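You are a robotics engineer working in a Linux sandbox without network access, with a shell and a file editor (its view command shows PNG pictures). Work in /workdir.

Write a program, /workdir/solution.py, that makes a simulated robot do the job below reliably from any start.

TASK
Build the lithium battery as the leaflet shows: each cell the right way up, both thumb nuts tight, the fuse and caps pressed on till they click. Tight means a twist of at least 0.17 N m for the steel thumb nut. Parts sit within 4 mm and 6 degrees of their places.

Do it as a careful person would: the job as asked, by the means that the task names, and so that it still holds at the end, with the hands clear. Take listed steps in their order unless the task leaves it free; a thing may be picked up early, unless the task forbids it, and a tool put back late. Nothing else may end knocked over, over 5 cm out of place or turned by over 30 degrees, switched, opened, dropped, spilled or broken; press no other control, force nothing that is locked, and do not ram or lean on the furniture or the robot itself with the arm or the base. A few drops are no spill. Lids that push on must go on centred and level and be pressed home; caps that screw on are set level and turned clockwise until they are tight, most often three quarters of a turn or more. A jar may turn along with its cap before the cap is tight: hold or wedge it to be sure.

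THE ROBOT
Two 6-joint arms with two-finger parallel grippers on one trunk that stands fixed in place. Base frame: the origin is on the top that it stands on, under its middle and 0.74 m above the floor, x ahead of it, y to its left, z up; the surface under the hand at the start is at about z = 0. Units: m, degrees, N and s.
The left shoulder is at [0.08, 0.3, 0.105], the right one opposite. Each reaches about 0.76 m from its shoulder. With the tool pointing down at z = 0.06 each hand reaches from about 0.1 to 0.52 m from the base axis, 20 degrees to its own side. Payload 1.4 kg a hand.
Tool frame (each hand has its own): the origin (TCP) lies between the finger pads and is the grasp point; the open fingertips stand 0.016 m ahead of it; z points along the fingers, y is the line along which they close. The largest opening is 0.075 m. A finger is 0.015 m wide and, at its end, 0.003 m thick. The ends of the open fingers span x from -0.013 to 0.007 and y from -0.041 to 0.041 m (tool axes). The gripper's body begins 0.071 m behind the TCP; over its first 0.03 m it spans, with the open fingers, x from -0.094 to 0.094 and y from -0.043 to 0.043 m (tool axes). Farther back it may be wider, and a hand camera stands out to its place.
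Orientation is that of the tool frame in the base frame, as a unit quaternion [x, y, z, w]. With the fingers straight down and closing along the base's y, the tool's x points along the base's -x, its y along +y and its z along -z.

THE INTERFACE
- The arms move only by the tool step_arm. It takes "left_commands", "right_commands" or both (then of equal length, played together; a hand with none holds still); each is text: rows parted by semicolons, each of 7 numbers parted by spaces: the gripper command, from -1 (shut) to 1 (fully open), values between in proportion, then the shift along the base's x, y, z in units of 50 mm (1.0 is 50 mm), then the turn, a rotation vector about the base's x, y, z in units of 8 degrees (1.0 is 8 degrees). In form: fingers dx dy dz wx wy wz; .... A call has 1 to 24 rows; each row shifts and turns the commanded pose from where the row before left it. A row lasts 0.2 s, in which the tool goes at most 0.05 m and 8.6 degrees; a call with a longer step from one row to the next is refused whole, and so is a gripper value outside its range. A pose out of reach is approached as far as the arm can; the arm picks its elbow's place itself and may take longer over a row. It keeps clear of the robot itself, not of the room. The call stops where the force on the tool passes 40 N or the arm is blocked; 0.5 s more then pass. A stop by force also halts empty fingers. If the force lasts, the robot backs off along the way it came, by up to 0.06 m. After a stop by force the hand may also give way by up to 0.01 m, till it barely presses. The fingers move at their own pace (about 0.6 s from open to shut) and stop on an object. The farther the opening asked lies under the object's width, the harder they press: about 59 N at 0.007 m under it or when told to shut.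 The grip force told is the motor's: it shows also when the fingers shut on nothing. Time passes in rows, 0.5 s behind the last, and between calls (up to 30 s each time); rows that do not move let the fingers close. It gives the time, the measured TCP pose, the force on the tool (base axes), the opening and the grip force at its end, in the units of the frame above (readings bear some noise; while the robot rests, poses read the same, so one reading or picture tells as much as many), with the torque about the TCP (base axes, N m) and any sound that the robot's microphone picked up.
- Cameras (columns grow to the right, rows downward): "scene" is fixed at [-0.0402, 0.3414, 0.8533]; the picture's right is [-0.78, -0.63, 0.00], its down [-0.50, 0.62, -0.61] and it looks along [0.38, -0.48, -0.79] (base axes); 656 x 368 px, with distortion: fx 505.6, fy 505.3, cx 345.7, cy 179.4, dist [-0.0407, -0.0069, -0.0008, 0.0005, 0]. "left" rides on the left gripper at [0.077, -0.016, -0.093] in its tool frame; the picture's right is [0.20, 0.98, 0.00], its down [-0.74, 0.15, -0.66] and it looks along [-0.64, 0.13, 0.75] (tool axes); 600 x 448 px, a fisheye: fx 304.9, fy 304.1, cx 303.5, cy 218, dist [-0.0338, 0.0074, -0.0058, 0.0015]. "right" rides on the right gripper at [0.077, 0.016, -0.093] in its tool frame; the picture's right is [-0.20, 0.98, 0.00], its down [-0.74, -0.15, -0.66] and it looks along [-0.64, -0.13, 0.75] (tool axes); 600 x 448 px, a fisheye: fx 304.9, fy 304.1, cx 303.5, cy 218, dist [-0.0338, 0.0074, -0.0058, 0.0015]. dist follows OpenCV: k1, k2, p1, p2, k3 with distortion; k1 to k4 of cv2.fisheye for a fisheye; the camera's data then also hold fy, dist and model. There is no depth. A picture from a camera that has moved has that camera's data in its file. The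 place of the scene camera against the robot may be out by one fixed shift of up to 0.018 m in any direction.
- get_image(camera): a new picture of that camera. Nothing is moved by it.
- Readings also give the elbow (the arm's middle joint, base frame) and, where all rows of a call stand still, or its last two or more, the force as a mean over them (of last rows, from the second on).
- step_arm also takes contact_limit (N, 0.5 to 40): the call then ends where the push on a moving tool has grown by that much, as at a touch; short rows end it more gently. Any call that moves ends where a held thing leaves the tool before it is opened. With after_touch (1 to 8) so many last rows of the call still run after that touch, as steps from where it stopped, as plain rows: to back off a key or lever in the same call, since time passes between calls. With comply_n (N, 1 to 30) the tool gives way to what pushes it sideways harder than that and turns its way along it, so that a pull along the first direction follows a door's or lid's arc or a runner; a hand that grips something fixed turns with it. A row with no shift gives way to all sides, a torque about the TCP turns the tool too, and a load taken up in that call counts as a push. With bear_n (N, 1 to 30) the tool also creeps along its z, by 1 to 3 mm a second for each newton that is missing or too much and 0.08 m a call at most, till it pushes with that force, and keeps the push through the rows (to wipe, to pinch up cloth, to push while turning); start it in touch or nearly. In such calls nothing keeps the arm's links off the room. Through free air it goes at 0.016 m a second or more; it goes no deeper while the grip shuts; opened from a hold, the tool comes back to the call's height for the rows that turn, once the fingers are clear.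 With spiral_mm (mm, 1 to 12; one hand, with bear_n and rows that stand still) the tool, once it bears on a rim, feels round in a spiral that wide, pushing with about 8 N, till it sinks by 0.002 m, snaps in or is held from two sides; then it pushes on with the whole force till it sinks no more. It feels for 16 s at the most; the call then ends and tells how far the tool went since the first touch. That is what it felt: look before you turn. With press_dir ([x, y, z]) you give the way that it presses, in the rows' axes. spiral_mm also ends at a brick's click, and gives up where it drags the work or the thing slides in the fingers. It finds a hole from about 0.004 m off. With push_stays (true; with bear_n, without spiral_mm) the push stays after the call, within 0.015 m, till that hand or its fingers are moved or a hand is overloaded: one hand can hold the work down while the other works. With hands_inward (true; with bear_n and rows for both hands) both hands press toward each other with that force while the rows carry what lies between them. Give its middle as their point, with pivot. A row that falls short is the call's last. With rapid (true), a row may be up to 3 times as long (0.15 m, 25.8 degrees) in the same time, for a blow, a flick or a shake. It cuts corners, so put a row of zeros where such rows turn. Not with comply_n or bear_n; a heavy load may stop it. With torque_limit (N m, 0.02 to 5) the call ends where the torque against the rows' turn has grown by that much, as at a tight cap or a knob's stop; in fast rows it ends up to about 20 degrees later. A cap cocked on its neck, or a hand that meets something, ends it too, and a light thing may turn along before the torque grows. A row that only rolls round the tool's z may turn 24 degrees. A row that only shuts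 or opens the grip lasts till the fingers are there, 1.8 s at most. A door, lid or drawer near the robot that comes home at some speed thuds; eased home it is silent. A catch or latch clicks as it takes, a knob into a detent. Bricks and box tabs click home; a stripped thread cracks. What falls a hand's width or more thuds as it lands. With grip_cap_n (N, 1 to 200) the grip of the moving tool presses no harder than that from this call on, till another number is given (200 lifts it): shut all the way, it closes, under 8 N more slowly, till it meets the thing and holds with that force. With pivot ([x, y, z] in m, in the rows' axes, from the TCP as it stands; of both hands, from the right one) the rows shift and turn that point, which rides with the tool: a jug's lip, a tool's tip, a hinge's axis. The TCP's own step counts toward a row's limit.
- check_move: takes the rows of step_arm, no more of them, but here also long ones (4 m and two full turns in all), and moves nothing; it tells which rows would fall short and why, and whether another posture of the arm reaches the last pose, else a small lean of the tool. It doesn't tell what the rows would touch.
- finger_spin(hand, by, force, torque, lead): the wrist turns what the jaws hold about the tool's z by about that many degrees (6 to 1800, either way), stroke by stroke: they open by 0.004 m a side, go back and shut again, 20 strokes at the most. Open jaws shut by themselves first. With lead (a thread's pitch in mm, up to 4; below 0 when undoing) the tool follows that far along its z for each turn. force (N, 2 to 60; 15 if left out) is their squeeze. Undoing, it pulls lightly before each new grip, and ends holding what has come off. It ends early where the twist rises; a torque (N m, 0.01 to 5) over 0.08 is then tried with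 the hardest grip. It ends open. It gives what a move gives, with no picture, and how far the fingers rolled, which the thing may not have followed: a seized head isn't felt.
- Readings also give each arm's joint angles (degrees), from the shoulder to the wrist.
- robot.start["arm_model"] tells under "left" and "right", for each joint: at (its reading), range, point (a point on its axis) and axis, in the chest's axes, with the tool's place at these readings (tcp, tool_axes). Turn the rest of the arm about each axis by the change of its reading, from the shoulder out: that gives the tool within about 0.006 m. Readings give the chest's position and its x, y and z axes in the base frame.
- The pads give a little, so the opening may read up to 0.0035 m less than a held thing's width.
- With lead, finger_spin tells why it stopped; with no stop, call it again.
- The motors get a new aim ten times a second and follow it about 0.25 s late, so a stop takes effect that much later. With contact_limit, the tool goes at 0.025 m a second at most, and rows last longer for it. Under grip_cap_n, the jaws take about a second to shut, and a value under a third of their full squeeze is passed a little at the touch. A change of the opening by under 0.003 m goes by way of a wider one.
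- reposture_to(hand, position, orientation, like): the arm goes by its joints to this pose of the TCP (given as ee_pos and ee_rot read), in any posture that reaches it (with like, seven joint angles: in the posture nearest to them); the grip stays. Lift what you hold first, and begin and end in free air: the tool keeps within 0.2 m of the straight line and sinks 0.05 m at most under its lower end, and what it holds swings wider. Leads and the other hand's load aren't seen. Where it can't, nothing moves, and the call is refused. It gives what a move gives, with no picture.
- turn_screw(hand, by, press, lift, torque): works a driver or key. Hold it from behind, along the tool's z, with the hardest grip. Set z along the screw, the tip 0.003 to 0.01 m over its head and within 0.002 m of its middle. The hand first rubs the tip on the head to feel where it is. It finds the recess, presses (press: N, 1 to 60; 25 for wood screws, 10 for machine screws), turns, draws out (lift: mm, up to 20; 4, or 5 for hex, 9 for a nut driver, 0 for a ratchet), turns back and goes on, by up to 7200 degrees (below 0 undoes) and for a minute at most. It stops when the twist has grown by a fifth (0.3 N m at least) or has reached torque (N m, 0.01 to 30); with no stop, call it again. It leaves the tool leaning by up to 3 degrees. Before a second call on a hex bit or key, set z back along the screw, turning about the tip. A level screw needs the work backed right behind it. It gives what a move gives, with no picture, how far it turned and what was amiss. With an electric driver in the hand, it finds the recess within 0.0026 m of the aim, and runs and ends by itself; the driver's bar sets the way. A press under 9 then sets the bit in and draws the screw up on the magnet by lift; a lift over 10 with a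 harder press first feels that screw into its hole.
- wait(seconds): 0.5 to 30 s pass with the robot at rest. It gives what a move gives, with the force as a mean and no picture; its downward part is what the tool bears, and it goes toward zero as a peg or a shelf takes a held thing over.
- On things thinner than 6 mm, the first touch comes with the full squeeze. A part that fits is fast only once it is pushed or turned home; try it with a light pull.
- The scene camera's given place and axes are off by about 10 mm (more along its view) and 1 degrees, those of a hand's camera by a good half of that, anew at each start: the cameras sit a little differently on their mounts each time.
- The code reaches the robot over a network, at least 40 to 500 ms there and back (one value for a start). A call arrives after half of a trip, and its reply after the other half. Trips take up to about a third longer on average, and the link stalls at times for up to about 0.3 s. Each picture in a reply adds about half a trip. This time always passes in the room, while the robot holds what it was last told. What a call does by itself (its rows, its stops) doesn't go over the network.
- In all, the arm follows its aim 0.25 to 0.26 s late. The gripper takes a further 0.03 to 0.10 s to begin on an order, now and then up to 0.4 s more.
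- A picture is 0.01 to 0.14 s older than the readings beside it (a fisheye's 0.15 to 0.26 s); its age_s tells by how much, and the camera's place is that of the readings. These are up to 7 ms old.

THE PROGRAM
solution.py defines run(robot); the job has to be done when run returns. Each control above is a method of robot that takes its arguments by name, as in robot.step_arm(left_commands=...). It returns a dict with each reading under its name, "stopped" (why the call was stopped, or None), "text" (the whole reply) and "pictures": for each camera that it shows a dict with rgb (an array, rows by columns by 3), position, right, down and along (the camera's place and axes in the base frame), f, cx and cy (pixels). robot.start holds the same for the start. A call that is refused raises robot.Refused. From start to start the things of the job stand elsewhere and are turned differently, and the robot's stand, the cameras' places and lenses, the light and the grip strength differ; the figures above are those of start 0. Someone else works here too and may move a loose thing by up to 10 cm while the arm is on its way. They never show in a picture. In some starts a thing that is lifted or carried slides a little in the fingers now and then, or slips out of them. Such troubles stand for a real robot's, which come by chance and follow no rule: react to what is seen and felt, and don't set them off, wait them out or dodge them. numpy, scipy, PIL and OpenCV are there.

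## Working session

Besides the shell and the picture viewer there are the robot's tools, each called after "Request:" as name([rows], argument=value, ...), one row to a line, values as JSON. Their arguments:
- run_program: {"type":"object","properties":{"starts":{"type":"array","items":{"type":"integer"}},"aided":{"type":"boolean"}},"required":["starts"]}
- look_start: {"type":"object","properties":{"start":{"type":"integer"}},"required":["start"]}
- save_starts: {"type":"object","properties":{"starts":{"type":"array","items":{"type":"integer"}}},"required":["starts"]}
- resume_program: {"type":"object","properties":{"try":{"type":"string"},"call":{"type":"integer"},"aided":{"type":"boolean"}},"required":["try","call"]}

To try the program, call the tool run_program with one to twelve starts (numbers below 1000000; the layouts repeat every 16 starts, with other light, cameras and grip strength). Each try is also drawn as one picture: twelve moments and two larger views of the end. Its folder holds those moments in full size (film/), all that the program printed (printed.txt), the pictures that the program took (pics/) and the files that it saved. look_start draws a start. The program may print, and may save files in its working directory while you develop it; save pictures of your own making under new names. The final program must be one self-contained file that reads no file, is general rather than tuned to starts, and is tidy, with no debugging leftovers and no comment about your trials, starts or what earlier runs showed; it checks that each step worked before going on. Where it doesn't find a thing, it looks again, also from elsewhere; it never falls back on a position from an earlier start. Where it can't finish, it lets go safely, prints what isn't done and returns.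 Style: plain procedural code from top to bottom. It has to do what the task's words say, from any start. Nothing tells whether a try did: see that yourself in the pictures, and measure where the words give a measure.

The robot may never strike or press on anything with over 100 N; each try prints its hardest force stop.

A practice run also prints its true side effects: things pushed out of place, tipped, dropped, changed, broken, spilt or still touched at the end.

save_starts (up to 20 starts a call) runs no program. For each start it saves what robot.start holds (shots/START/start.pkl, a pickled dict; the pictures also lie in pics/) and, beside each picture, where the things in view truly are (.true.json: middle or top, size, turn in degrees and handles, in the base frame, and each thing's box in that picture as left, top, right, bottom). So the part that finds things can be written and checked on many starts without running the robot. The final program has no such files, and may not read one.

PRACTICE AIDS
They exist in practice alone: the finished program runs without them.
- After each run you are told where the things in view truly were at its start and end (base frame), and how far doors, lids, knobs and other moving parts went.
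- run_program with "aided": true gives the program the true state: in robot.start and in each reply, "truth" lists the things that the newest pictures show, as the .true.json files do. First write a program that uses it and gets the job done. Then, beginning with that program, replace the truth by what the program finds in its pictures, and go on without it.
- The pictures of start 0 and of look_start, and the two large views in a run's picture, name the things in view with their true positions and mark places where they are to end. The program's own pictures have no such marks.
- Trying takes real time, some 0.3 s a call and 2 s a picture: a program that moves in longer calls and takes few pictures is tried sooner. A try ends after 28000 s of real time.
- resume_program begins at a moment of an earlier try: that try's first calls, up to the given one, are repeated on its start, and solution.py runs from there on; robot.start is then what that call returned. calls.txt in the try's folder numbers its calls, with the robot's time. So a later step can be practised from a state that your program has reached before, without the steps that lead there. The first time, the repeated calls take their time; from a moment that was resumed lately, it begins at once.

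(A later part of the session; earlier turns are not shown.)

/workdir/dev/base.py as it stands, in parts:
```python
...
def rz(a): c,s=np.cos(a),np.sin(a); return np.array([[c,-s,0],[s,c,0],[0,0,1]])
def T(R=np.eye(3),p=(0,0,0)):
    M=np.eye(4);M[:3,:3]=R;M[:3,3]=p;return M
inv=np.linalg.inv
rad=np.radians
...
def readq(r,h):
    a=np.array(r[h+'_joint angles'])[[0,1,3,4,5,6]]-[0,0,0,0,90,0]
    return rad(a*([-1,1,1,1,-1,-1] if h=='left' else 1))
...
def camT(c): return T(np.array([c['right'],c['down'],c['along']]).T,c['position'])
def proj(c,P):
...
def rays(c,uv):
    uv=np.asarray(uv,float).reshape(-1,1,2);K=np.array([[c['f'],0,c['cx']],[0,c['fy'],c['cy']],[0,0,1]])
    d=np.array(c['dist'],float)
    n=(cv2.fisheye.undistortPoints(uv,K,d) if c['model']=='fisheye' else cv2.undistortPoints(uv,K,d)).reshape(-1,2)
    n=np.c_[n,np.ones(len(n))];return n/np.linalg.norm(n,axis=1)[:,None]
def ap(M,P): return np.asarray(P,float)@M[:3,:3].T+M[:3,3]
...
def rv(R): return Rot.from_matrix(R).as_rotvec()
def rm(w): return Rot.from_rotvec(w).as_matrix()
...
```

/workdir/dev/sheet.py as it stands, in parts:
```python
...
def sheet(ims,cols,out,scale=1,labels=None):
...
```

View /workdir/v/a.png

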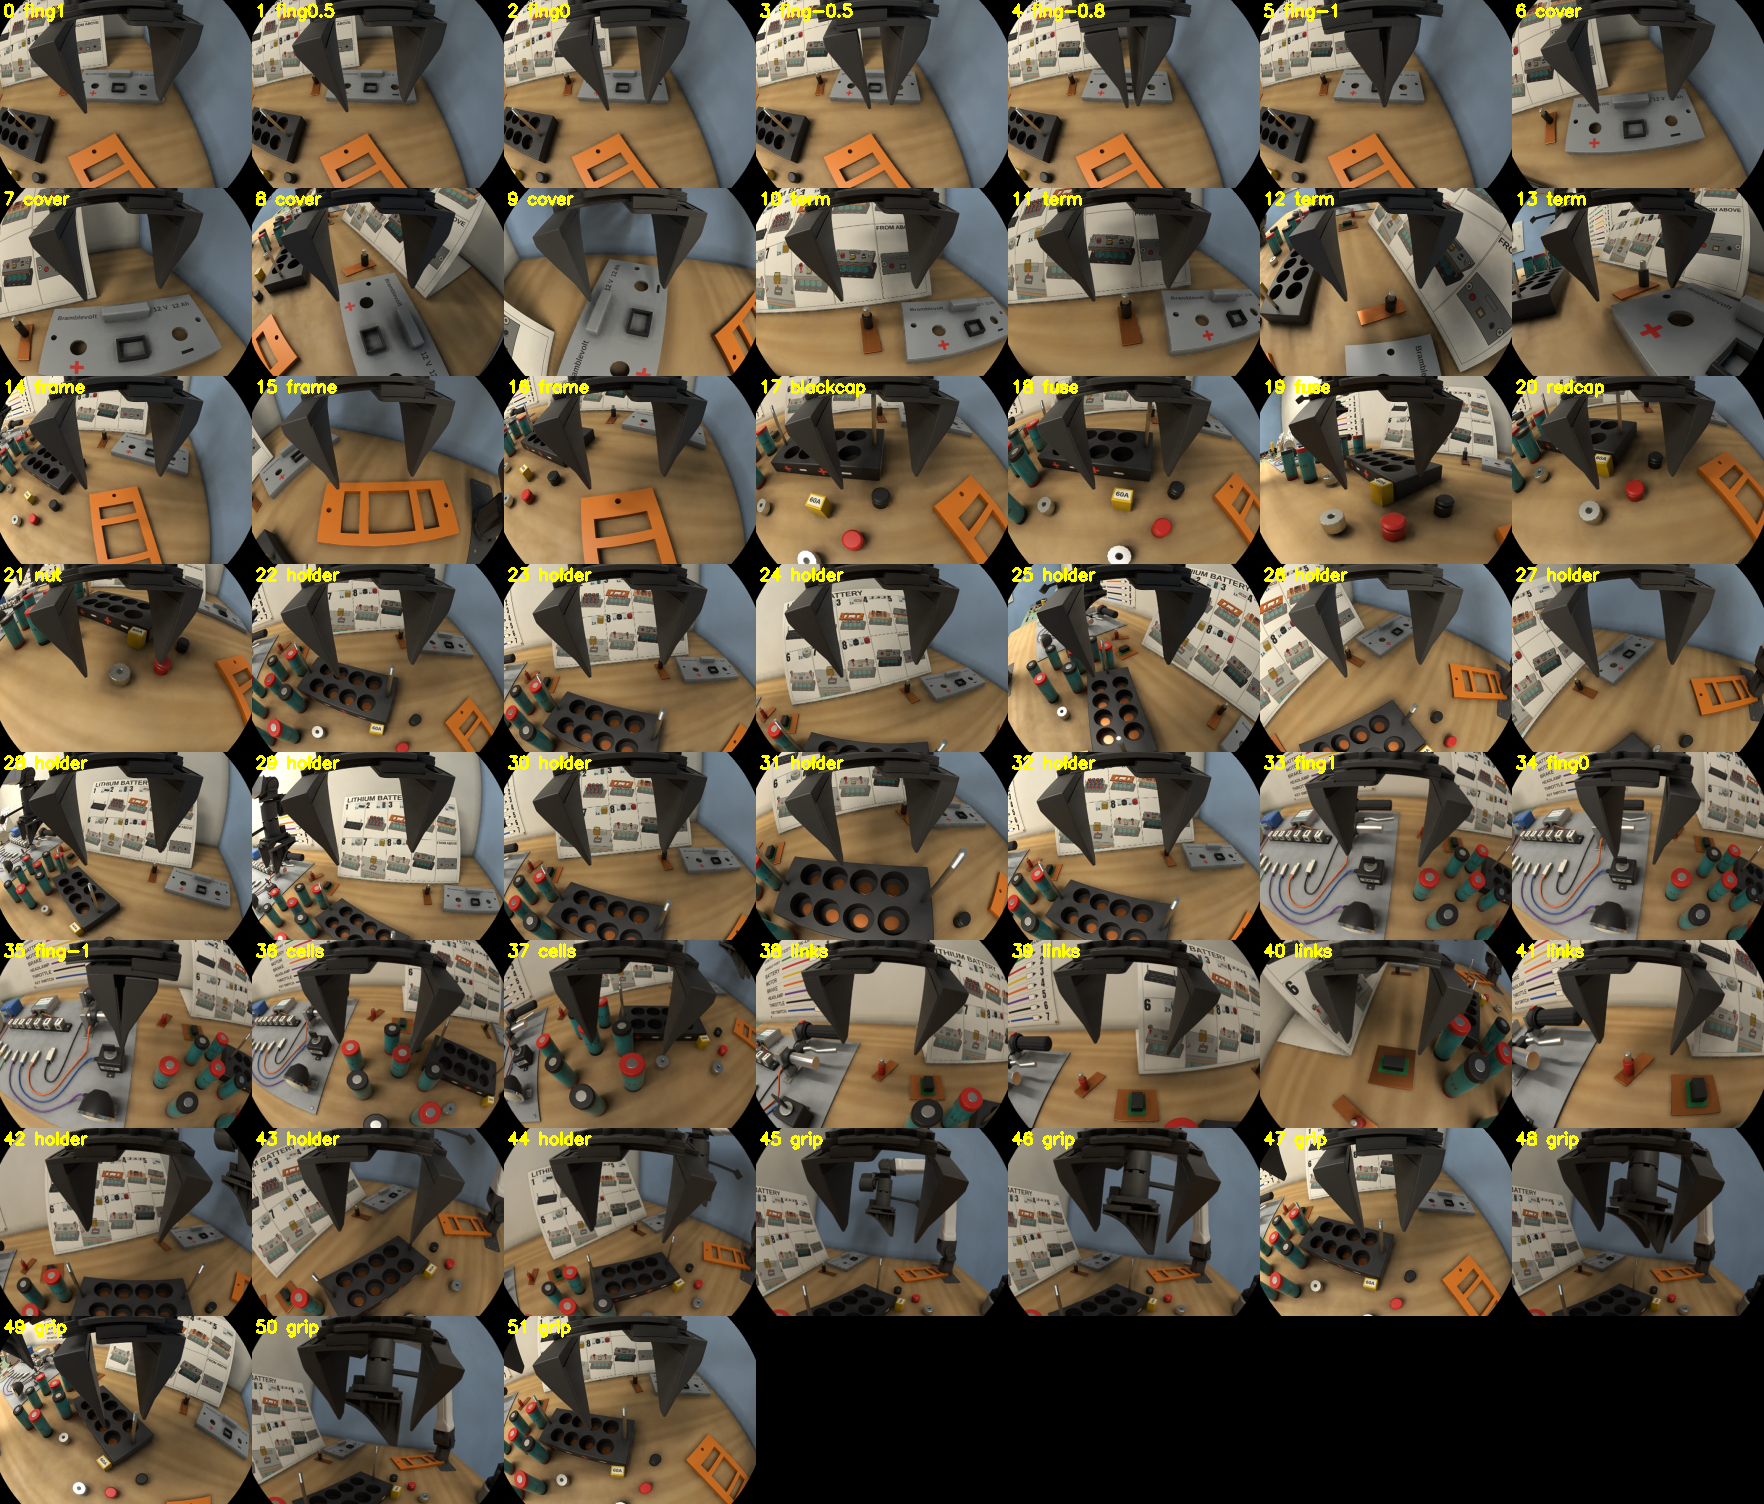

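```bash
cd /workdir; cat > /tmp/t.py <<'EOF'
import sys; sys.path.insert(0,'/workdir/dev')
from base import *; from sheet import sheet
L=pickle.load(open('/workdir/runs/006_start4/log.pkl','rb'))
def c(i,x,y,w,h,s,g=1): 
    im=L[i]['pic']['rgb'][::-1,::-1][y:y+h,x:x+w]
    im=(255*(im/255.)**g).astype(np.uint8)
    return cv2.resize(im,None,fx=s,fy=s,interpolation=cv2.INTER_CUBIC)
sheet([c(46,180,20,280,280,2,.5),c(48,180,20,280,280,2,.5),c(50,180,20,280,280,2,.5),c(19,120,170,370,280,1.5,.7),c(13,160,120,280,280,2,.7),c(41,130,200,400,248,1.4,.7)],3,'v/a.png')
EOF
python3 /tmp/t.py
```

```text
(no output)
```

View /workdir/v/a.png

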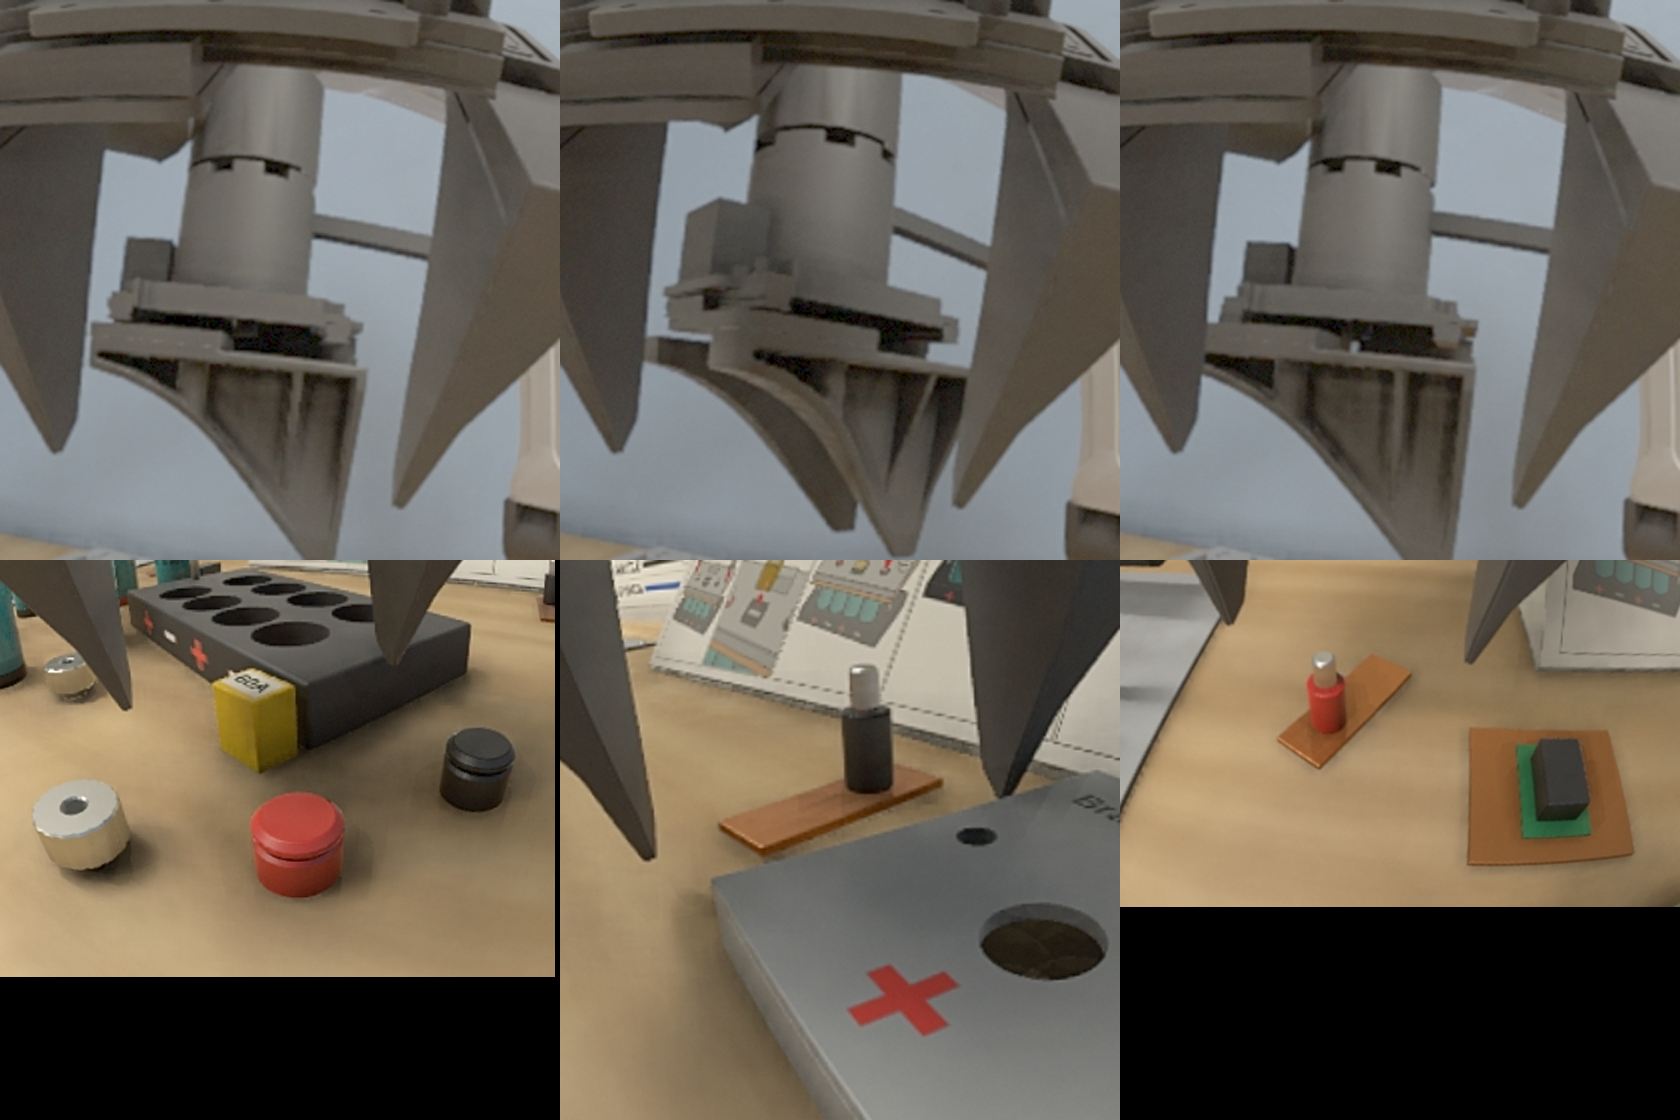

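```bash
cd /workdir; cat > dev/fit0.py <<'EOF'
# dev photogrammetry: parametric edge models, multi-picture fit
from base import *
from scipy.optimize import least_squares
from scipy.ndimage import map_coordinates
def seg(a,b,step=0.004,trim=0.002):
    a,b=np.array(a,float),np.array(b,float);L=np.linalg.norm(b-a);n=max(2,int(round(L/step)))
    return a,b,n
def line(a,b,n):
    a,b=np.array(a,float),np.array(b,float);s=(np.arange(n)+0.5)/n*0.94+0.03
    return np.c_[a+s[:,None]*(b-a),np.tile((b-a)/np.linalg.norm(b-a),(n,1))]
def circ(x,y,z,r,n=24):
    t=np.arange(n)*2*np.pi/n
    return np.c_[x+r*np.cos(t),y+r*np.sin(t),np.full(n,z),-np.sin(t),np.cos(t),np.zeros(n)]
def rect(x,y,z,sx,sy,nx=8,ny=8):
    c=[(x-sx/2,y-sy/2,z),(x+sx/2,y-sy/2,z),(x+sx/2,y+sy/2,z),(x-sx/2,y+sy/2,z)]
    return np.vstack([line(c[i],c[(i+1)%4],(nx,ny)[i%2]) for i in range(4)])
def sil(x,y,z0,z1,r,eye,n=6):
    d=np.array([eye[0]-x,eye[1]-y]);D=np.linalg.norm(d);a=np.arctan2(d[1],d[0]);b=np.arccos(min(r/D,1))
    return np.vstack([line((x+r*np.cos(a+s*b),y+r*np.sin(a+s*b),z0),(x+r*np.cos(a+s*b),y+r*np.sin(a+s*b),z1),n) for s in(-1,1)])
def occl(P,eye,solids):
    "solids: ('b',x,y,z0,z1,sx,sy) or ('c',x,y,z0,z1,r)"
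    d=eye-P;hid=np.zeros(len(P),bool);e=0.0004
    for s in solids:
        with np.errstate(all='ignore'):
            tz=np.sort(np.c_[(s[3]+e-P[:,2])/d[:,2],(s[4]-e-P[:,2])/d[:,2]],1)
            if s[0]=='b':
                tx=np.sort(np.c_[(s[1]-s[5]/2+e-P[:,0])/d[:,0],(s[1]+s[5]/2-e-P[:,0])/d[:,0]],1)
                ty=np.sort(np.c_[(s[2]-s[6]/2+e-P[:,1])/d[:,1],(s[2]+s[6]/2-e-P[:,1])/d[:,1]],1)
                t0=np.maximum(tx[:,0],ty[:,0]);t1=np.minimum(tx[:,1],ty[:,1])
            else:
                o=P[:,:2]-s[1:3];A=(d[:,:2]**2).sum(1);B=(o*d[:,:2]).sum(1);C=(o*o).sum(1)-(s[5]-e)**2
                q=np.sqrt(B*B-A*C);t0=(-B-q)/A;t1=(-B+q)/A
            hid|=np.maximum(np.maximum(t0,tz[:,0]),0)<np.minimum(np.minimum(t1,tz[:,1]),1)
    return hid
def ex(x): return T(rm(x[3:6]),x[:3])
def uvn(c,M,E):
    P=ap(M,E[:,:3]);u=proj(c,P);t=proj(c,P+E[:,3:6]@M[:3,:3].T*1e-4)-u
    t/=np.linalg.norm(t,axis=1)[:,None]+1e-12
    return u,np.c_[t[:,1],-t[:,0]]
def prep(c): return cv2.GaussianBlur(np.sqrt(c['rgb'].astype(np.float32)/255+0.01),(0,0),0.6)
def search(im,u,n,R,sig):
    s=np.arange(-R-1,R+1.01,0.25);t=np.c_[-n[:,1],n[:,0]]
    pr=0
    for k in(-1,0,1):
        xy=(u[:,None]+s[None,:,None]*n[:,None]+k*t[:,None]).astype(np.float32)
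        pr=pr+cv2.remap(im,xy[...,0],xy[...,1],cv2.INTER_CUBIC,borderMode=cv2.BORDER_REPLICATE)/3
    g=np.linalg.norm(pr[:,4:]-pr[:,:-4],axis=2);s=s[2:-2]
    pk=(g[:,1:-1]>=g[:,:-2])&(g[:,1:-1]>g[:,2:])
    sc=pk*np.minimum(g[:,1:-1],0.08+0.2*g[:,1:-1])*np.exp(-0.5*(s[1:-1]/sig)**2);j=sc.argmax(1)+1;i=np.arange(len(u))
    a,b,cc=g[i,j-1],g[i,j],g[i,j+1]
    return s[j]+0.25*np.clip(0.5*(a-cc)/(a-2*b+cc-1e-9),-1,1),b*(sc.max(1)>0)
def inview(c,u,mask=None):
    ok=(u[:,0]>4)&(u[:,0]<595)&(u[:,1]>4)&(u[:,1]<443)&(np.hypot(u[:,0]-c['cx'],u[:,1]-c['cy'])<300)
    if mask is not None:
        v=np.clip(u.round().astype(int),0,[599,447]);ok&=~mask[v[:,1],v[:,0]]
    return ok
def coarse(c,M,model,par,R=40,mask=None):
    im=prep(c);gx=cv2.Sobel(im,-1,1,0);gy=cv2.Sobel(im,-1,0,1)
    best=(-1,)
    for roll in (-4,-2,0,2,4):
      for sc in (-0.01,0,0.01):
        M1=T(rz(rad(roll)),[0,0,sc])@M
        eye=inv(M1)[:3,3];E,S=model(par,eye);E=E[~occl(E[:,:3],eye,S)];u,n=uvn(c,M1,E);ok=inview(c,u,mask);u,n=u[ok],n[ok]
        acc=np.zeros((2*R+1,2*R+1),np.float32)
        gxp=np.pad(gx,((R,R),(R,R),(0,0)));gyp=np.pad(gy,((R,R),(R,R),(0,0)))
        for (x,y),m in zip(u.round().astype(int),n):
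            acc+=np.minimum(np.abs(gxp[y:y+2*R+1,x:x+2*R+1]*m[0]+gyp[y:y+2*R+1,x:x+2*R+1]*m[1]).sum(2),0.6)
        acc=cv2.GaussianBlur(acc,(0,0),1)/len(u);j=np.unravel_index(acc.argmax(),acc.shape)
        if acc[j]>best[0]: best=(acc[j],M1,u.mean(0),np.array([j[1]-R,j[0]-R]))
    _,M1,u0,d=best;a,b=rays(c,[u0,u0+d]);return T(rm(np.cross(a,b)))@M1
def fit(cs,Ms,model,par,free=(),masks=None,sched=(8,5,3,2,2),prior=(0.01,0.05),upr=None):
    Ms=list(Ms);ims=[prep(c) for c in cs];par=dict(par);masks=masks or [None]*len(cs)
    for R in sched:
        obs=[]
        for c,M,im,mk in zip(cs,Ms,ims,masks):
            eye=inv(M)[:3,3];E,S=model(par,eye);u,n=uvn(c,M,E);ok=~occl(E[:,:3],eye,S)&inview(c,u,mk)
            d,g=search(im,u,n,R,R*0.7);ok&=g>0.012;obs.append((ok,u+d[:,None]*n,n,np.minimum(g/0.05,1)**.5,eye))
        def f(x):
            p=dict(par);p.update({k:par[k]+x[i]*1e-3 for i,k in enumerate(free)});r=[]
            for k,(c,M,(ok,v,n,w,eye)) in enumerate(zip(cs,Ms,obs)):
                y=x[len(free)+6*k:][:6]*1e-3;E,_=model(p,eye)
                r.append((((proj(c,ap(M@ex(y),E[ok,:3]))-v[ok])*n[ok]).sum(1))*w[ok]);r.append(y/np.repeat(prior,3)*0.3)
            r.append(x[:len(free)]*0.02)
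            return np.concatenate(r)
        s=least_squares(f,np.zeros(len(free)+6*len(cs)),loss='cauchy',f_scale=R/5,max_nfev=8,diff_step=None)
        par.update({k:par[k]+s.x[i]*1e-3 for i,k in enumerate(free)})
        Ms=[M@ex(s.x[len(free)+6*k:][:6]*1e-3) for k,M in enumerate(Ms)]
    return Ms,par,np.median(np.abs(s.fun))
def draw(c,M,model,par,s=3,pad=25):
    eye=inv(M)[:3,3];E,S=model(par,eye);E=E[~occl(E[:,:3],eye,S)];u,n=uvn(c,M,E);u=u[inview(c,u)]
    im=cv2.resize((255*(c['rgb']/255.)**0.7).astype(np.uint8),None,fx=s,fy=s,interpolation=cv2.INTER_CUBIC)
    for p in (u+0.5)*s-0.5: cv2.circle(im,tuple((p*16).round().astype(int)),20,(0,255,0),-1,cv2.LINE_AA,4)
    a=np.maximum(u.min(0)-pad,0).astype(int)*s;b=(u.max(0)+pad).astype(int)*s
    return im[a[1]:b[1],a[0]:b[0]][::-1,::-1]
def ortho(c,M,z,xr,yr,res=0.0002):
    X,Y=np.meshgrid(np.arange(xr[0],xr[1],res),np.arange(yr[1],yr[0],-res))
    u=proj(c,ap(M,np.stack([X,Y,np.full_like(X,z)],-1))).astype(np.float32)
    return cv2.remap(c['rgb'],u[...,0],u[...,1],cv2.INTER_CUBIC)
def holder(p,eye):
    H=p['H'];E=[rect(0,0,H,p['sx'],p['sy'],30,16),rect(0,0,0,p['sx'],p['sy'],30,16)];S=[('b',0,0,0,H,p['sx'],p['sy'])]
    for i in range(4):
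        for j in (-1,1): E.append(circ((i-1.5)*p['px'],j*p['py']/2,H,p['r']))
    for s in(-1,1):
        E.append(sil(s*p['rx'],0,H,0.111,p['rr'],eye,12));S.append(('c',s*p['rx'],0,H,0.113,p['rr']))
    return np.vstack(E),S
HP=dict(H=0.026,sx=0.196,sy=0.096,px=0.036,py=0.04,r=0.0168,rx=0.085,rr=0.003)
EOF
cat > /tmp/t.py <<'EOF'
import sys; sys.path.insert(0,'/workdir/dev')
from fit0 import *; from sheet import sheet
L=pickle.load(open('/workdir/runs/006_start4/log.pkl','rb'))
out=[]
for i in (22,25,31,43,47,51):
    e=L[i];c=e['pic'];t=[t for t in e['truth'] if 'holder' in t['name']][0]
    W=T(rz(rad(t['yaw'])),t['centre'][:2]+[0]);M=inv(camT(c))@W
    M=coarse(c,M,holder,HP)
    (M,),_,r=fit([c],[M],holder,HP)
    D=W@inv(M);print(i,r,(D[:3,3]-camT(c)[:3,3])*1000,np.degrees(rv(D[:3,:3]@camT(c)[:3,:3].T)))
    out.append(draw(c,M,holder,HP,2))
sheet(out,3,'v/a.png',0.75)
EOF
time python3 /tmp/t.py
```

```text
22 0.7398317564878008 [ 0.4944 -0.2305  0.4486] [-1.3251  1.7171  2.4389]
25 0.4560393019116286 [ 3.5186 -3.7378 -5.9279] [-1.0198 -0.403   2.6008]
31 0.6356212839733791 [-1.9186 -5.632  -6.1181] [0.3442 1.7437 3.0643]
43 0.5682992092967444 [ 0.4623 -2.5164  4.5124] [ 4.4902 -3.4268 -2.676 ]
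47 0.5192891527482829 [-2.5701 -1.3282 -3.4768] [-0.9313  0.4552  2.4751]
51 0.6185324605083762 [-1.4447  1.5819 -0.204 ] [-1.3992  1.6107  2.3842]
real	0m5.621s
user	0m5.579s
sys	0m0.199s
```

View /workdir/v/a.png

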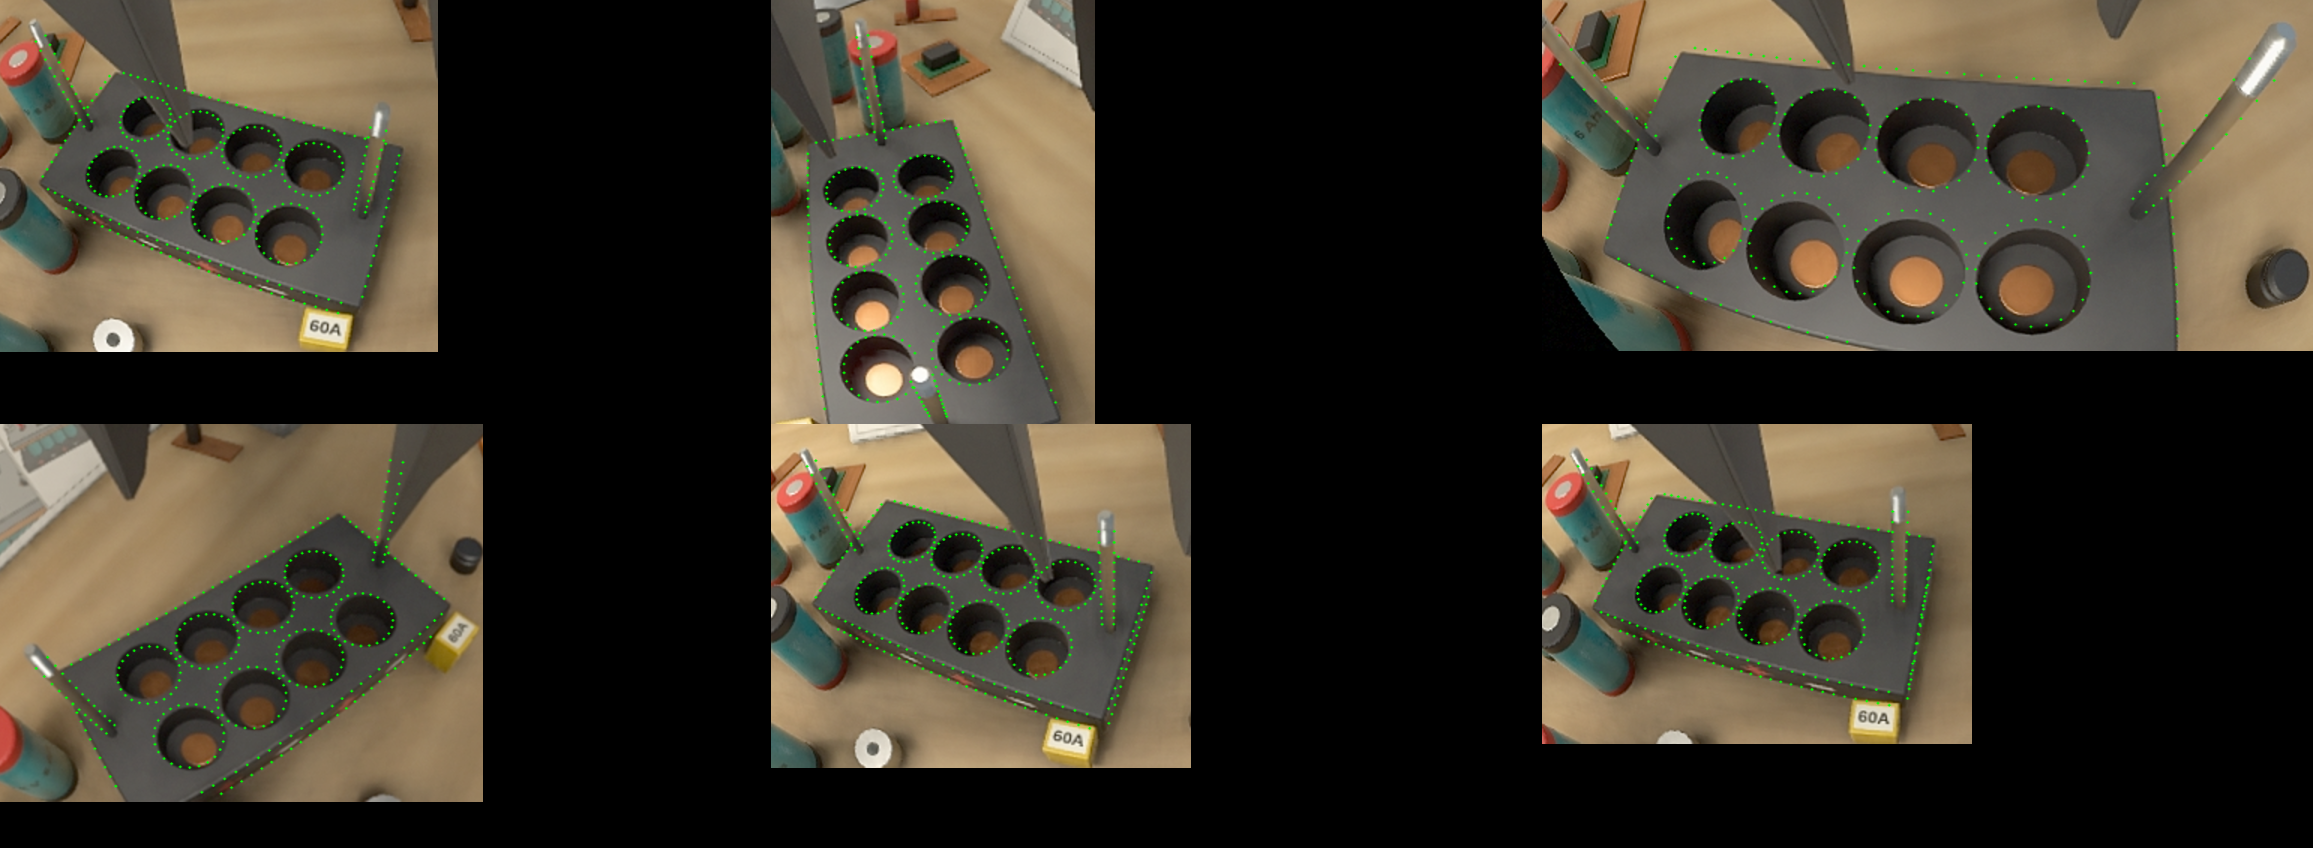

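```bash
cd /workdir; cat > /tmp/t.py <<'EOF'
import sys; sys.path.insert(0,'/workdir/dev')
from fit0 import *; from sheet import sheet
L=pickle.load(open('/workdir/runs/006_start4/log.pkl','rb'))
HP.update(py=0.045,px=0.0355,rx=0.086)
cs=[];Ms=[];Ws=[];I=(18,19,22,23,25,28,30,31,32,42,43,44,47,49,51)
for i in I:
    e=L[i];c=e['pic'];t=[t for t in e['truth'] if 'holder' in t['name']][0]
    W=T(rz(rad(t['yaw'])),t['centre'][:2]+[0]);M=inv(camT(c))@W
    cs.append(c);Ms.append(coarse(c,M,holder,HP));Ws.append(W)
Ms=[fit([c],[M],holder,HP)[0][0] for c,M in zip(cs,Ms)]
Ms,p,r=fit(cs,Ms,holder,HP,['H','px','py','r','rx','rr','sy'],sched=(4,3,2,2))
print(r,{k:round(v*1000,2) for k,v in p.items()})
for i,c,M,W in zip(I,cs,Ms,Ws):
    D=W@inv(M);print(i,((D[:3,3]-camT(c)[:3,3])*1000).round(1),np.degrees(rv(D[:3,:3]@camT(c)[:3,:3].T)).round(1),np.degrees(readq(L[i]['r'],L[i]['cam'])).round(0))
sheet([draw(cs[k],Ms[k],holder,p,2) for k in (1,7)],2,'v/a.png',0.75)
EOF
time python3 /tmp/t.py
```

```text
0.18316753666831959 {'H': np.float64(25.65), 'sx': 196.0, 'sy': np.float64(95.39), 'px': np.float64(36.34), 'py': np.float64(44.4), 'r': np.float64(16.44), 'rx': np.float64(86.95), 'rr': np.float64(2.91)}
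18 [-3.5 -6.1 -7.8] [-0.6 -0.   2.8] [ 43.  17. 100.  64.   0.  44.]
19 [-0.2 -1.6 -7.1] [-2.1 -0.9  1.6] [ 54. -10. 133.  28.   7.  12.]
22 [-5.3 -4.4 -6.3] [-0.6 -0.1  3. ] [40. 22. 72. 85.  1. 40.]
23 [-5.3 -4.5 -7.5] [-1.  -0.1  2.9] [39. 22. 72. 75.  9. 38.]
25 [ 2.9 -4.4 -7. ] [-0.8 -0.5  2.6] [ 41.  29.  61.  80.  -3. -18.]
28 [-1.  -6.6 -7.8] [-1.1 -0.7  2.5] [32. -4. 91. 73.  1.  2.]
30 [-4.6 -4.5 -6.9] [-1.1 -0.   2.8] [40. 23. 70. 76. 10. 38.]
31 [-5.4 -4.3 -7.1] [-0.5  0.1  2.9] [34. 35. 70. 75.  0. 46.]
32 [-3.7 -5.1 -7.7] [-1.1  0.1  2.6] [39. 25. 70. 75.  9. 38.]
42 [-1.6  2.  -2.6] [ 4.2 -2.7 -2.4] [-45.  27.  62.  71.  -5. -14.]
43 [2.3 2.8 1.9] [ 3.3 -3.3 -3. ] [-49.  32.  56.  82.   3.  20.]
44 [-0.5  3.2 -0.1] [ 3.8 -3.1 -2.8] [-46.  11.  75.  75.   2.   4.]
47 [-4.6 -6.2 -7.7] [-0.2 -0.3  3.1] [39. 15. 82. 82. -0. 38.]
49 [-1.5 -5.7 -7.7] [-0.5 -0.5  2.6] [43. 18. 78. 84. -0.  6.]
51 [-6.3 -4.5 -6.2] [-0.5  0.1  3. ] [39. 15. 82. 83. -0. 45.]
real	0m36.482s
user	0m41.230s
sys	0m0.275s
```

View /workdir/v/a.png

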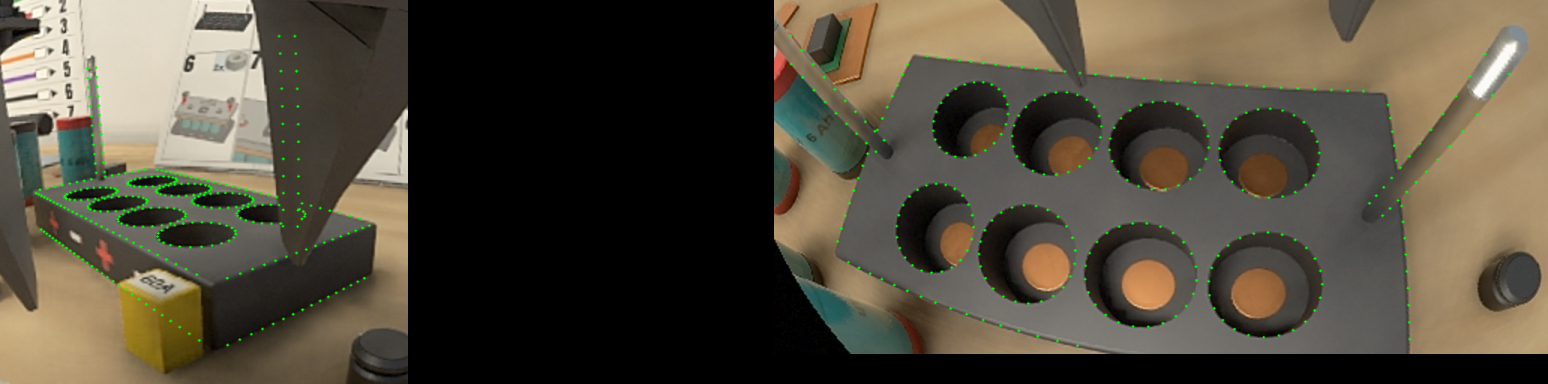

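```bash
cd /workdir; cat > /tmp/t.py <<'EOF'
import sys; sys.path.insert(0,'/workdir/dev')
import fit0
from fit0 import *; from sheet import sheet
L=pickle.load(open('/workdir/runs/006_start4/log.pkl','rb'))
HP.update(py=0.044,px=0.036,rx=0.086,r=0.0165)
cs=[];Ms=[];Ws=[];I=(19,22,25,31,32,42,43,47,49)
for i in I:
    e=L[i];c=e['pic'];t=[t for t in e['truth'] if 'holder' in t['name']][0]
    W=T(rz(rad(t['yaw'])),t['centre'][:2]+[0]);M=inv(camT(c))@W
    cs.append(c);Ms.append(coarse(c,M,holder,HP));Ws.append(W)
Ms=[fit([c],[M],holder,HP)[0][0] for c,M in zip(cs,Ms)]
for g in (0.5,1,1.6,2.2):
    fit0.prep=lambda c:cv2.GaussianBlur((c['rgb'].astype(np.float32)/255+0.01)**g*(0.4**0.5/0.4**g)*0.5/g,(0,0),0.6)
    _,p,r=fit(cs,Ms,holder,HP,['H','sx','py','r','rx','rr','sy'],sched=(2,2))
    print(g,r,{k:round(float(v)*1000,2) for k,v in p.items()})
EOF
time python3 /tmp/t.py
```

```text
0.5 0.1727522276991328 {'H': 26.15, 'sx': 194.17, 'sy': 94.41, 'px': 36.0, 'py': 43.99, 'r': 16.3, 'rx': 86.14, 'rr': 2.88}
1 0.1458519315806273 {'H': 26.14, 'sx': 194.16, 'sy': 94.43, 'px': 36.0, 'py': 43.99, 'r': 16.39, 'rx': 86.12, 'rr': 2.89}
1.6 0.116419706187678 {'H': 26.06, 'sx': 194.11, 'sy': 94.55, 'px': 36.0, 'py': 43.99, 'r': 16.49, 'rx': 86.11, 'rr': 2.9}
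2.2 0.10765824398987575 {'H': 26.01, 'sx': 194.09, 'sy': 94.68, 'px': 36.0, 'py': 43.98, 'r': 16.54, 'rx': 86.11, 'rr': 2.9}
real	0m24.049s
user	0m29.777s
sys	0m0.203s
```

```bash
cd /workdir; python3 - <<'EOF'
import re
s=open('dev/fit0.py').read()
s=s.replace("def prep(c): return cv2.GaussianBlur(np.sqrt(c['rgb'].astype(np.float32)/255+0.01),(0,0),0.6)","def prep(c): return cv2.GaussianBlur((c['rgb'].astype(np.float32)/255+0.01)**2.2,(0,0),0.5)")
s=s.replace("    g=np.linalg.norm(pr[:,4:]-pr[:,:-4],axis=2);s=s[2:-2]\n","    g=np.linalg.norm(pr[:,4:]-pr[:,:-4],axis=2);s=s[2:-2];nm=0.4/np.sqrt(np.maximum(pr[:,2:-2].mean(2),0)+0.01)\n")
s=s.replace("sc=pk*np.minimum(g[:,1:-1],0.08+0.2*g[:,1:-1])","gn=(g*nm)[:,1:-1];sc=pk*np.minimum(gn,0.08+0.2*gn)").replace("b*(sc.max(1)>0)","b*nm[i,j]*(sc.max(1)>0)")
s=s.replace("im=prep(c);gx","im=prep(c)**0.25;gx")
s=s.replace("HP=dict(H=0.026,sx=0.196,sy=0.096,px=0.036,py=0.04,r=0.0168,rx=0.085,rr=0.003)","HP=dict(H=0.026,sx=0.1941,sy=0.0947,px=0.036,py=0.044,r=0.01655,rx=0.0861,rr=0.0029)")
s+='''
def slab(p,eye):
    H=p['H'];return np.vstack([rect(0,0,H,p['sx'],p['sy'],30,16),rect(0,0,0,p['sx'],p['sy'],30,16)]),[('b',0,0,0,H,p['sx'],p['sy'])]
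def truthT(e,name,k=0):
    t=[t for t in e['truth'] if name in t['name']][k];return T(rz(rad(t['yaw'])),t['centre'][:2]+[t['foot_top_z'][0]])
def grid(im,xr,yr,res,st=0.01):
    im=(255*(im/255.)**0.7).astype(np.uint8)
    for x in np.arange(np.ceil(xr[0]/st),xr[1]/st)*st:
        for y in np.arange(np.ceil(yr[0]/st),yr[1]/st)*st:
            cv2.circle(im,(int(round((x-xr[0])/res)),int(round((yr[1]-y)/res))),2 if abs(x)<1e-6 or abs(y)<1e-6 else 1,(0,255,255),-1)
    return im
'''
open('dev/fit0.py','w').write(s)
EOF
cat > /tmp/t.py <<'EOF'
import sys; sys.path.insert(0,'/workdir/dev')
from fit0 import *; from sheet import sheet
L=pickle.load(open('/workdir/runs/006_start4/log.pkl','rb'))
out=[]
for i,n,H in ((15,'frame',0.009),(7,'cover',0.013)):
    e=L[i];c=e['pic'];W=truthT(e,n);C=camT(c);C[:3,:3]=rm(rad([-0.7,0,2.8]))@C[:3,:3];C[:3,3]+=[-0.003,-0.004,-0.007]
    p=dict(H=H,sx=0.195,sy=0.095);M=coarse(c,inv(C)@W,slab,p);(M,),p,r=fit([c],[M],slab,p,['H'],prior=(0.01,0.02));print(p,r)
    xr,yr=(-.1,.1),(-.05,.05);out.append(grid(ortho(c,M,p['H'],xr,yr),xr,yr,0.0002))
sheet(out,1,'v/a.png')
EOF
time python3 /tmp/t.py
```

```text
{'H': np.float64(1.8654470742230139e-06), 'sx': 0.195, 'sy': 0.095} 0.12771107428695508
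{'H': np.float64(3.6531370805196606e-05), 'sx': 0.195, 'sy': 0.095} 0.06669522745817134
real	0m1.363s
user	0m1.459s
sys	0m0.101s
```

View /workdir/v/a.png

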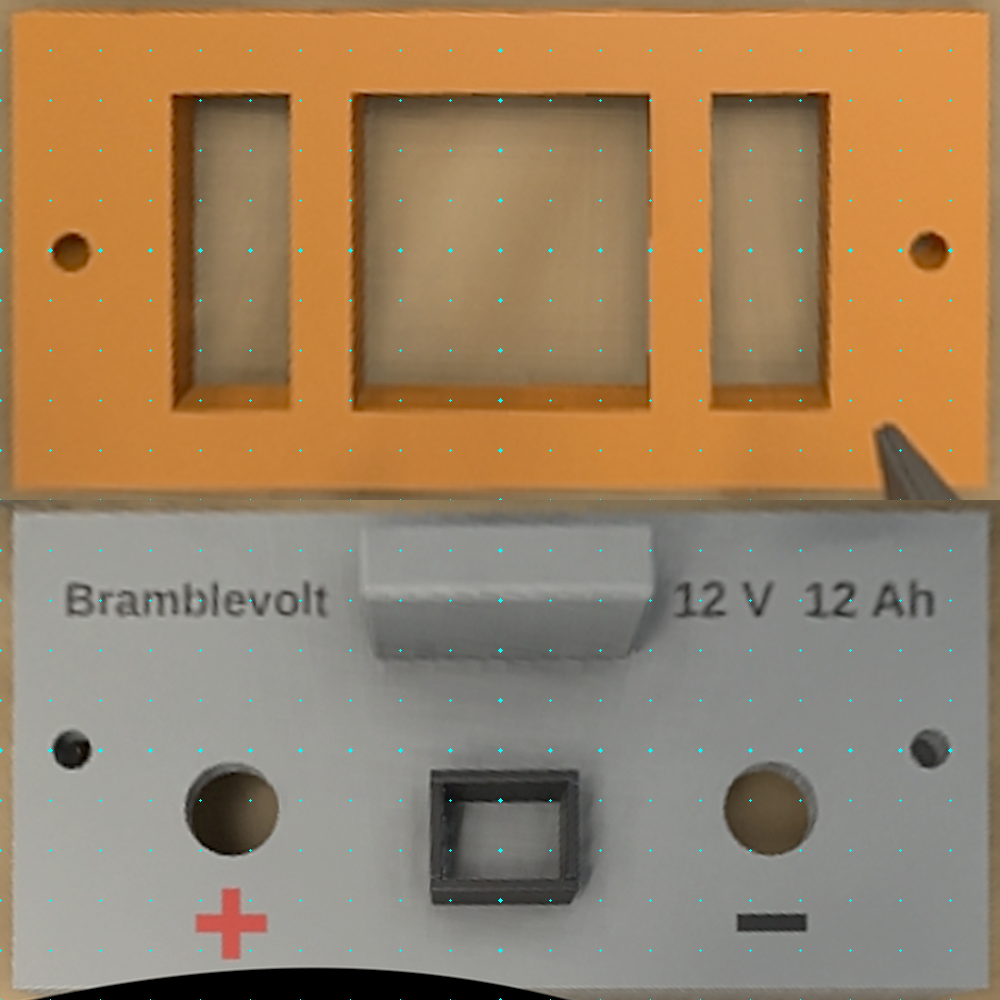

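```bash
cd /workdir; cat >> dev/fit0.py <<'EOF'
def boxe(x,y,z0,z1,sx,sy,nx=8,ny=8,nz=3):
    E=[rect(x,y,z1,sx,sy,nx,ny),rect(x,y,z0,sx,sy,nx,ny)]
    if nz: E+=[line((x+a*sx/2,y+b*sy/2,z0),(x+a*sx/2,y+b*sy/2,z1),nz) for a in(-1,1) for b in(-1,1)]
    return np.vstack(E)
def frame(p,eye):
    H=p['H'];E=[boxe(0,0,0,H,p['sx'],p['sy'],30,16,0),rect(0,0,H,p['wm'],p['wy'],14,14)]
    for s in(-1,1): E+=[rect(s*0.054,0,H,p['wt'],p['wy'],6,14),circ(s*p['rx'],0,H,p['rh'],12)]
    return np.vstack(E),[('b',0,0,0,H,p['sx'],p['sy'])]
FP=dict(H=0.009,sx=0.195,sy=0.095,wm=0.0596,wt=0.0236,wy=0.0636,rx=0.086,rh=0.0039)
def cover(p,eye):
    H=p['H'];E=[boxe(0,0,0,H,p['sx'],p['sy'],30,16,0),rect(0,p['hy'],p['hz'],p['hx'],p['hw'],12,4),rect(0,p['hy'],H,p['hx'],p['hw'],12,4),rect(0,p['ky'],p['kz'],p['kx'],p['kw'],8,8),rect(0,p['ky'],H,p['kx'],p['kw'],8,8),rect(0,p['ky'],p['kz'],p['ix'],p['iy'],8,8),
      rect(0.054,p['my'],H,0.014,0.0035,5,2)]
    for s in(-1,1): E+=[circ(s*0.054,p['py'],H,p['pr'],24),circ(s*0.086,0,H,p['rh'],12)]
    return np.vstack(E),[('b',0,0,0,H,p['sx'],p['sy']),('b',0,p['hy'],H,p['hz'],p['hx'],p['hw']),('b',0,p['ky'],H,p['kz'],p['kx'],p['kw'])]
CP=dict(H=0.013,sx=0.195,sy=0.095,hy=0.025,hz=0.031,hx=0.05,hw=0.012,ky=-0.02,kz=0.021,kx=0.028,kw=0.022,ix=0.023,iy=0.017,my=-0.0345,py=-0.012,pr=0.0094,rh=0.0039)
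EOF
cat > /tmp/t.py <<'EOF'
import sys; sys.path.insert(0,'/workdir/dev')
from fit0 import *; from sheet import sheet
L=pickle.load(open('/workdir/runs/006_start4/log.pkl','rb'))
out=[]
for I,n,mod,p,free in (((14,15,16,17),'frame',frame,FP,['H','sx','sy','wm','wt','wy','rh']),((6,7,8,9,10,11,13),'cover',cover,CP,list(CP))):
    cs=[];Ms=[]
    for i in I:
        e=L[i];c=e['pic'];W=truthT(e,n);C=camT(c);C[:3,:3]=rm(rad([-0.7,0,2.8]))@C[:3,:3];C[:3,3]+=[-0.003,-0.004,-0.007]
        M=coarse(c,inv(C)@W,mod,p,25);(M,),_,r=fit([c],[M],mod,p,prior=(0.01,0.02),sched=(5,3,2));cs.append(c);Ms.append(M)
    Ms,p,r=fit(cs,Ms,mod,p,free,sched=(5,4,3,2,2))
    print(r,{k:round(float(v)*1000,2) for k,v in p.items()})
    for i,c,M in zip(I,cs,Ms):
        D=truthT(L[i],n)@inv(M);print(i,((D[:3,3]-camT(c)[:3,3])*1000).round(1),np.degrees(rv(D[:3,:3]@camT(c)[:3,:3].T)).round(1),np.degrees(readq(L[i]['r'],L[i]['cam'])).round(0))
    out+=[draw(cs[k],Ms[k],mod,p,2,5) for k in (1,2)]
sheet(out,2,'v/a.png',0.7)
EOF
time python3 /tmp/t.py
```

```text
0.11013434439844101 {'H': 7.22, 'sx': 195.3, 'sy': 95.55, 'wm': 60.08, 'wt': 24.07, 'wy': 64.14, 'rx': 86.0, 'rh': 3.97}
14 [-1.  -3.8 -7.6] [-0.2 -0.   2.1] [ 10.  -3. 106.  76.  -0. -11.]
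15 [-7.1  0.4 -7.1] [ 0.4 -0.1  2.5] [ -5.  -9. 124.  66.  -0.  54.]
16 [ 0.  -4.  -7.4] [-0.4  0.1  2.4] [ 15.  -5. 124.  61.  -0.  -4.]
17 [-0.9 -5.  -8.4] [-0.3  0.3  2.5] [ 34.  10. 111.  59.   0.  34.]
0.15844447222360447 {'H': 14.4, 'sx': 195.46, 'sy': 95.52, 'hy': 23.97, 'hz': 29.11, 'hx': 51.56, 'hw': 12.54, 'ky': -19.76, 'kz': 21.99, 'kx': 27.9, 'kw': 22.92, 'ix': 23.16, 'iy': 18.25, 'my': -34.76, 'py': -11.88, 'pr': 9.46, 'rh': 3.98}
6 [-3.5 -3.7 -6.5] [0.1 0.2 2.7] [-2. 37. 66. 77. -0.  7.]
7 [-2.2 -5.6 -6.6] [-0.4  0.6  2.4] [-1. 32. 76. 58.  2.  8.]
8 [ 5.  -3.6 -7. ] [0.1 0.2 2.5] [ 10.  34.  72.  73.  -0. -60.]
9 [-6.8  2.6 -5.7] [0.7 0.3 2.8] [-10.  34.  76.  71.   0.  69.]
10 [-0.  -5.4 -7.2] [-1.   0.8  2.2] [16. 31. 74. 57.  5. 16.]
11 [-0.3 -6.1 -7.6] [-1.1  0.5  2.3] [17. 36. 70. 59.  5. 16.]
13 [ 6.  -0.4 -6.6] [-0.8 -0.7  2.4] [  9.  23. 100.  37. -22. -48.]
real	0m17.024s
user	0m22.518s
sys	0m0.124s
```

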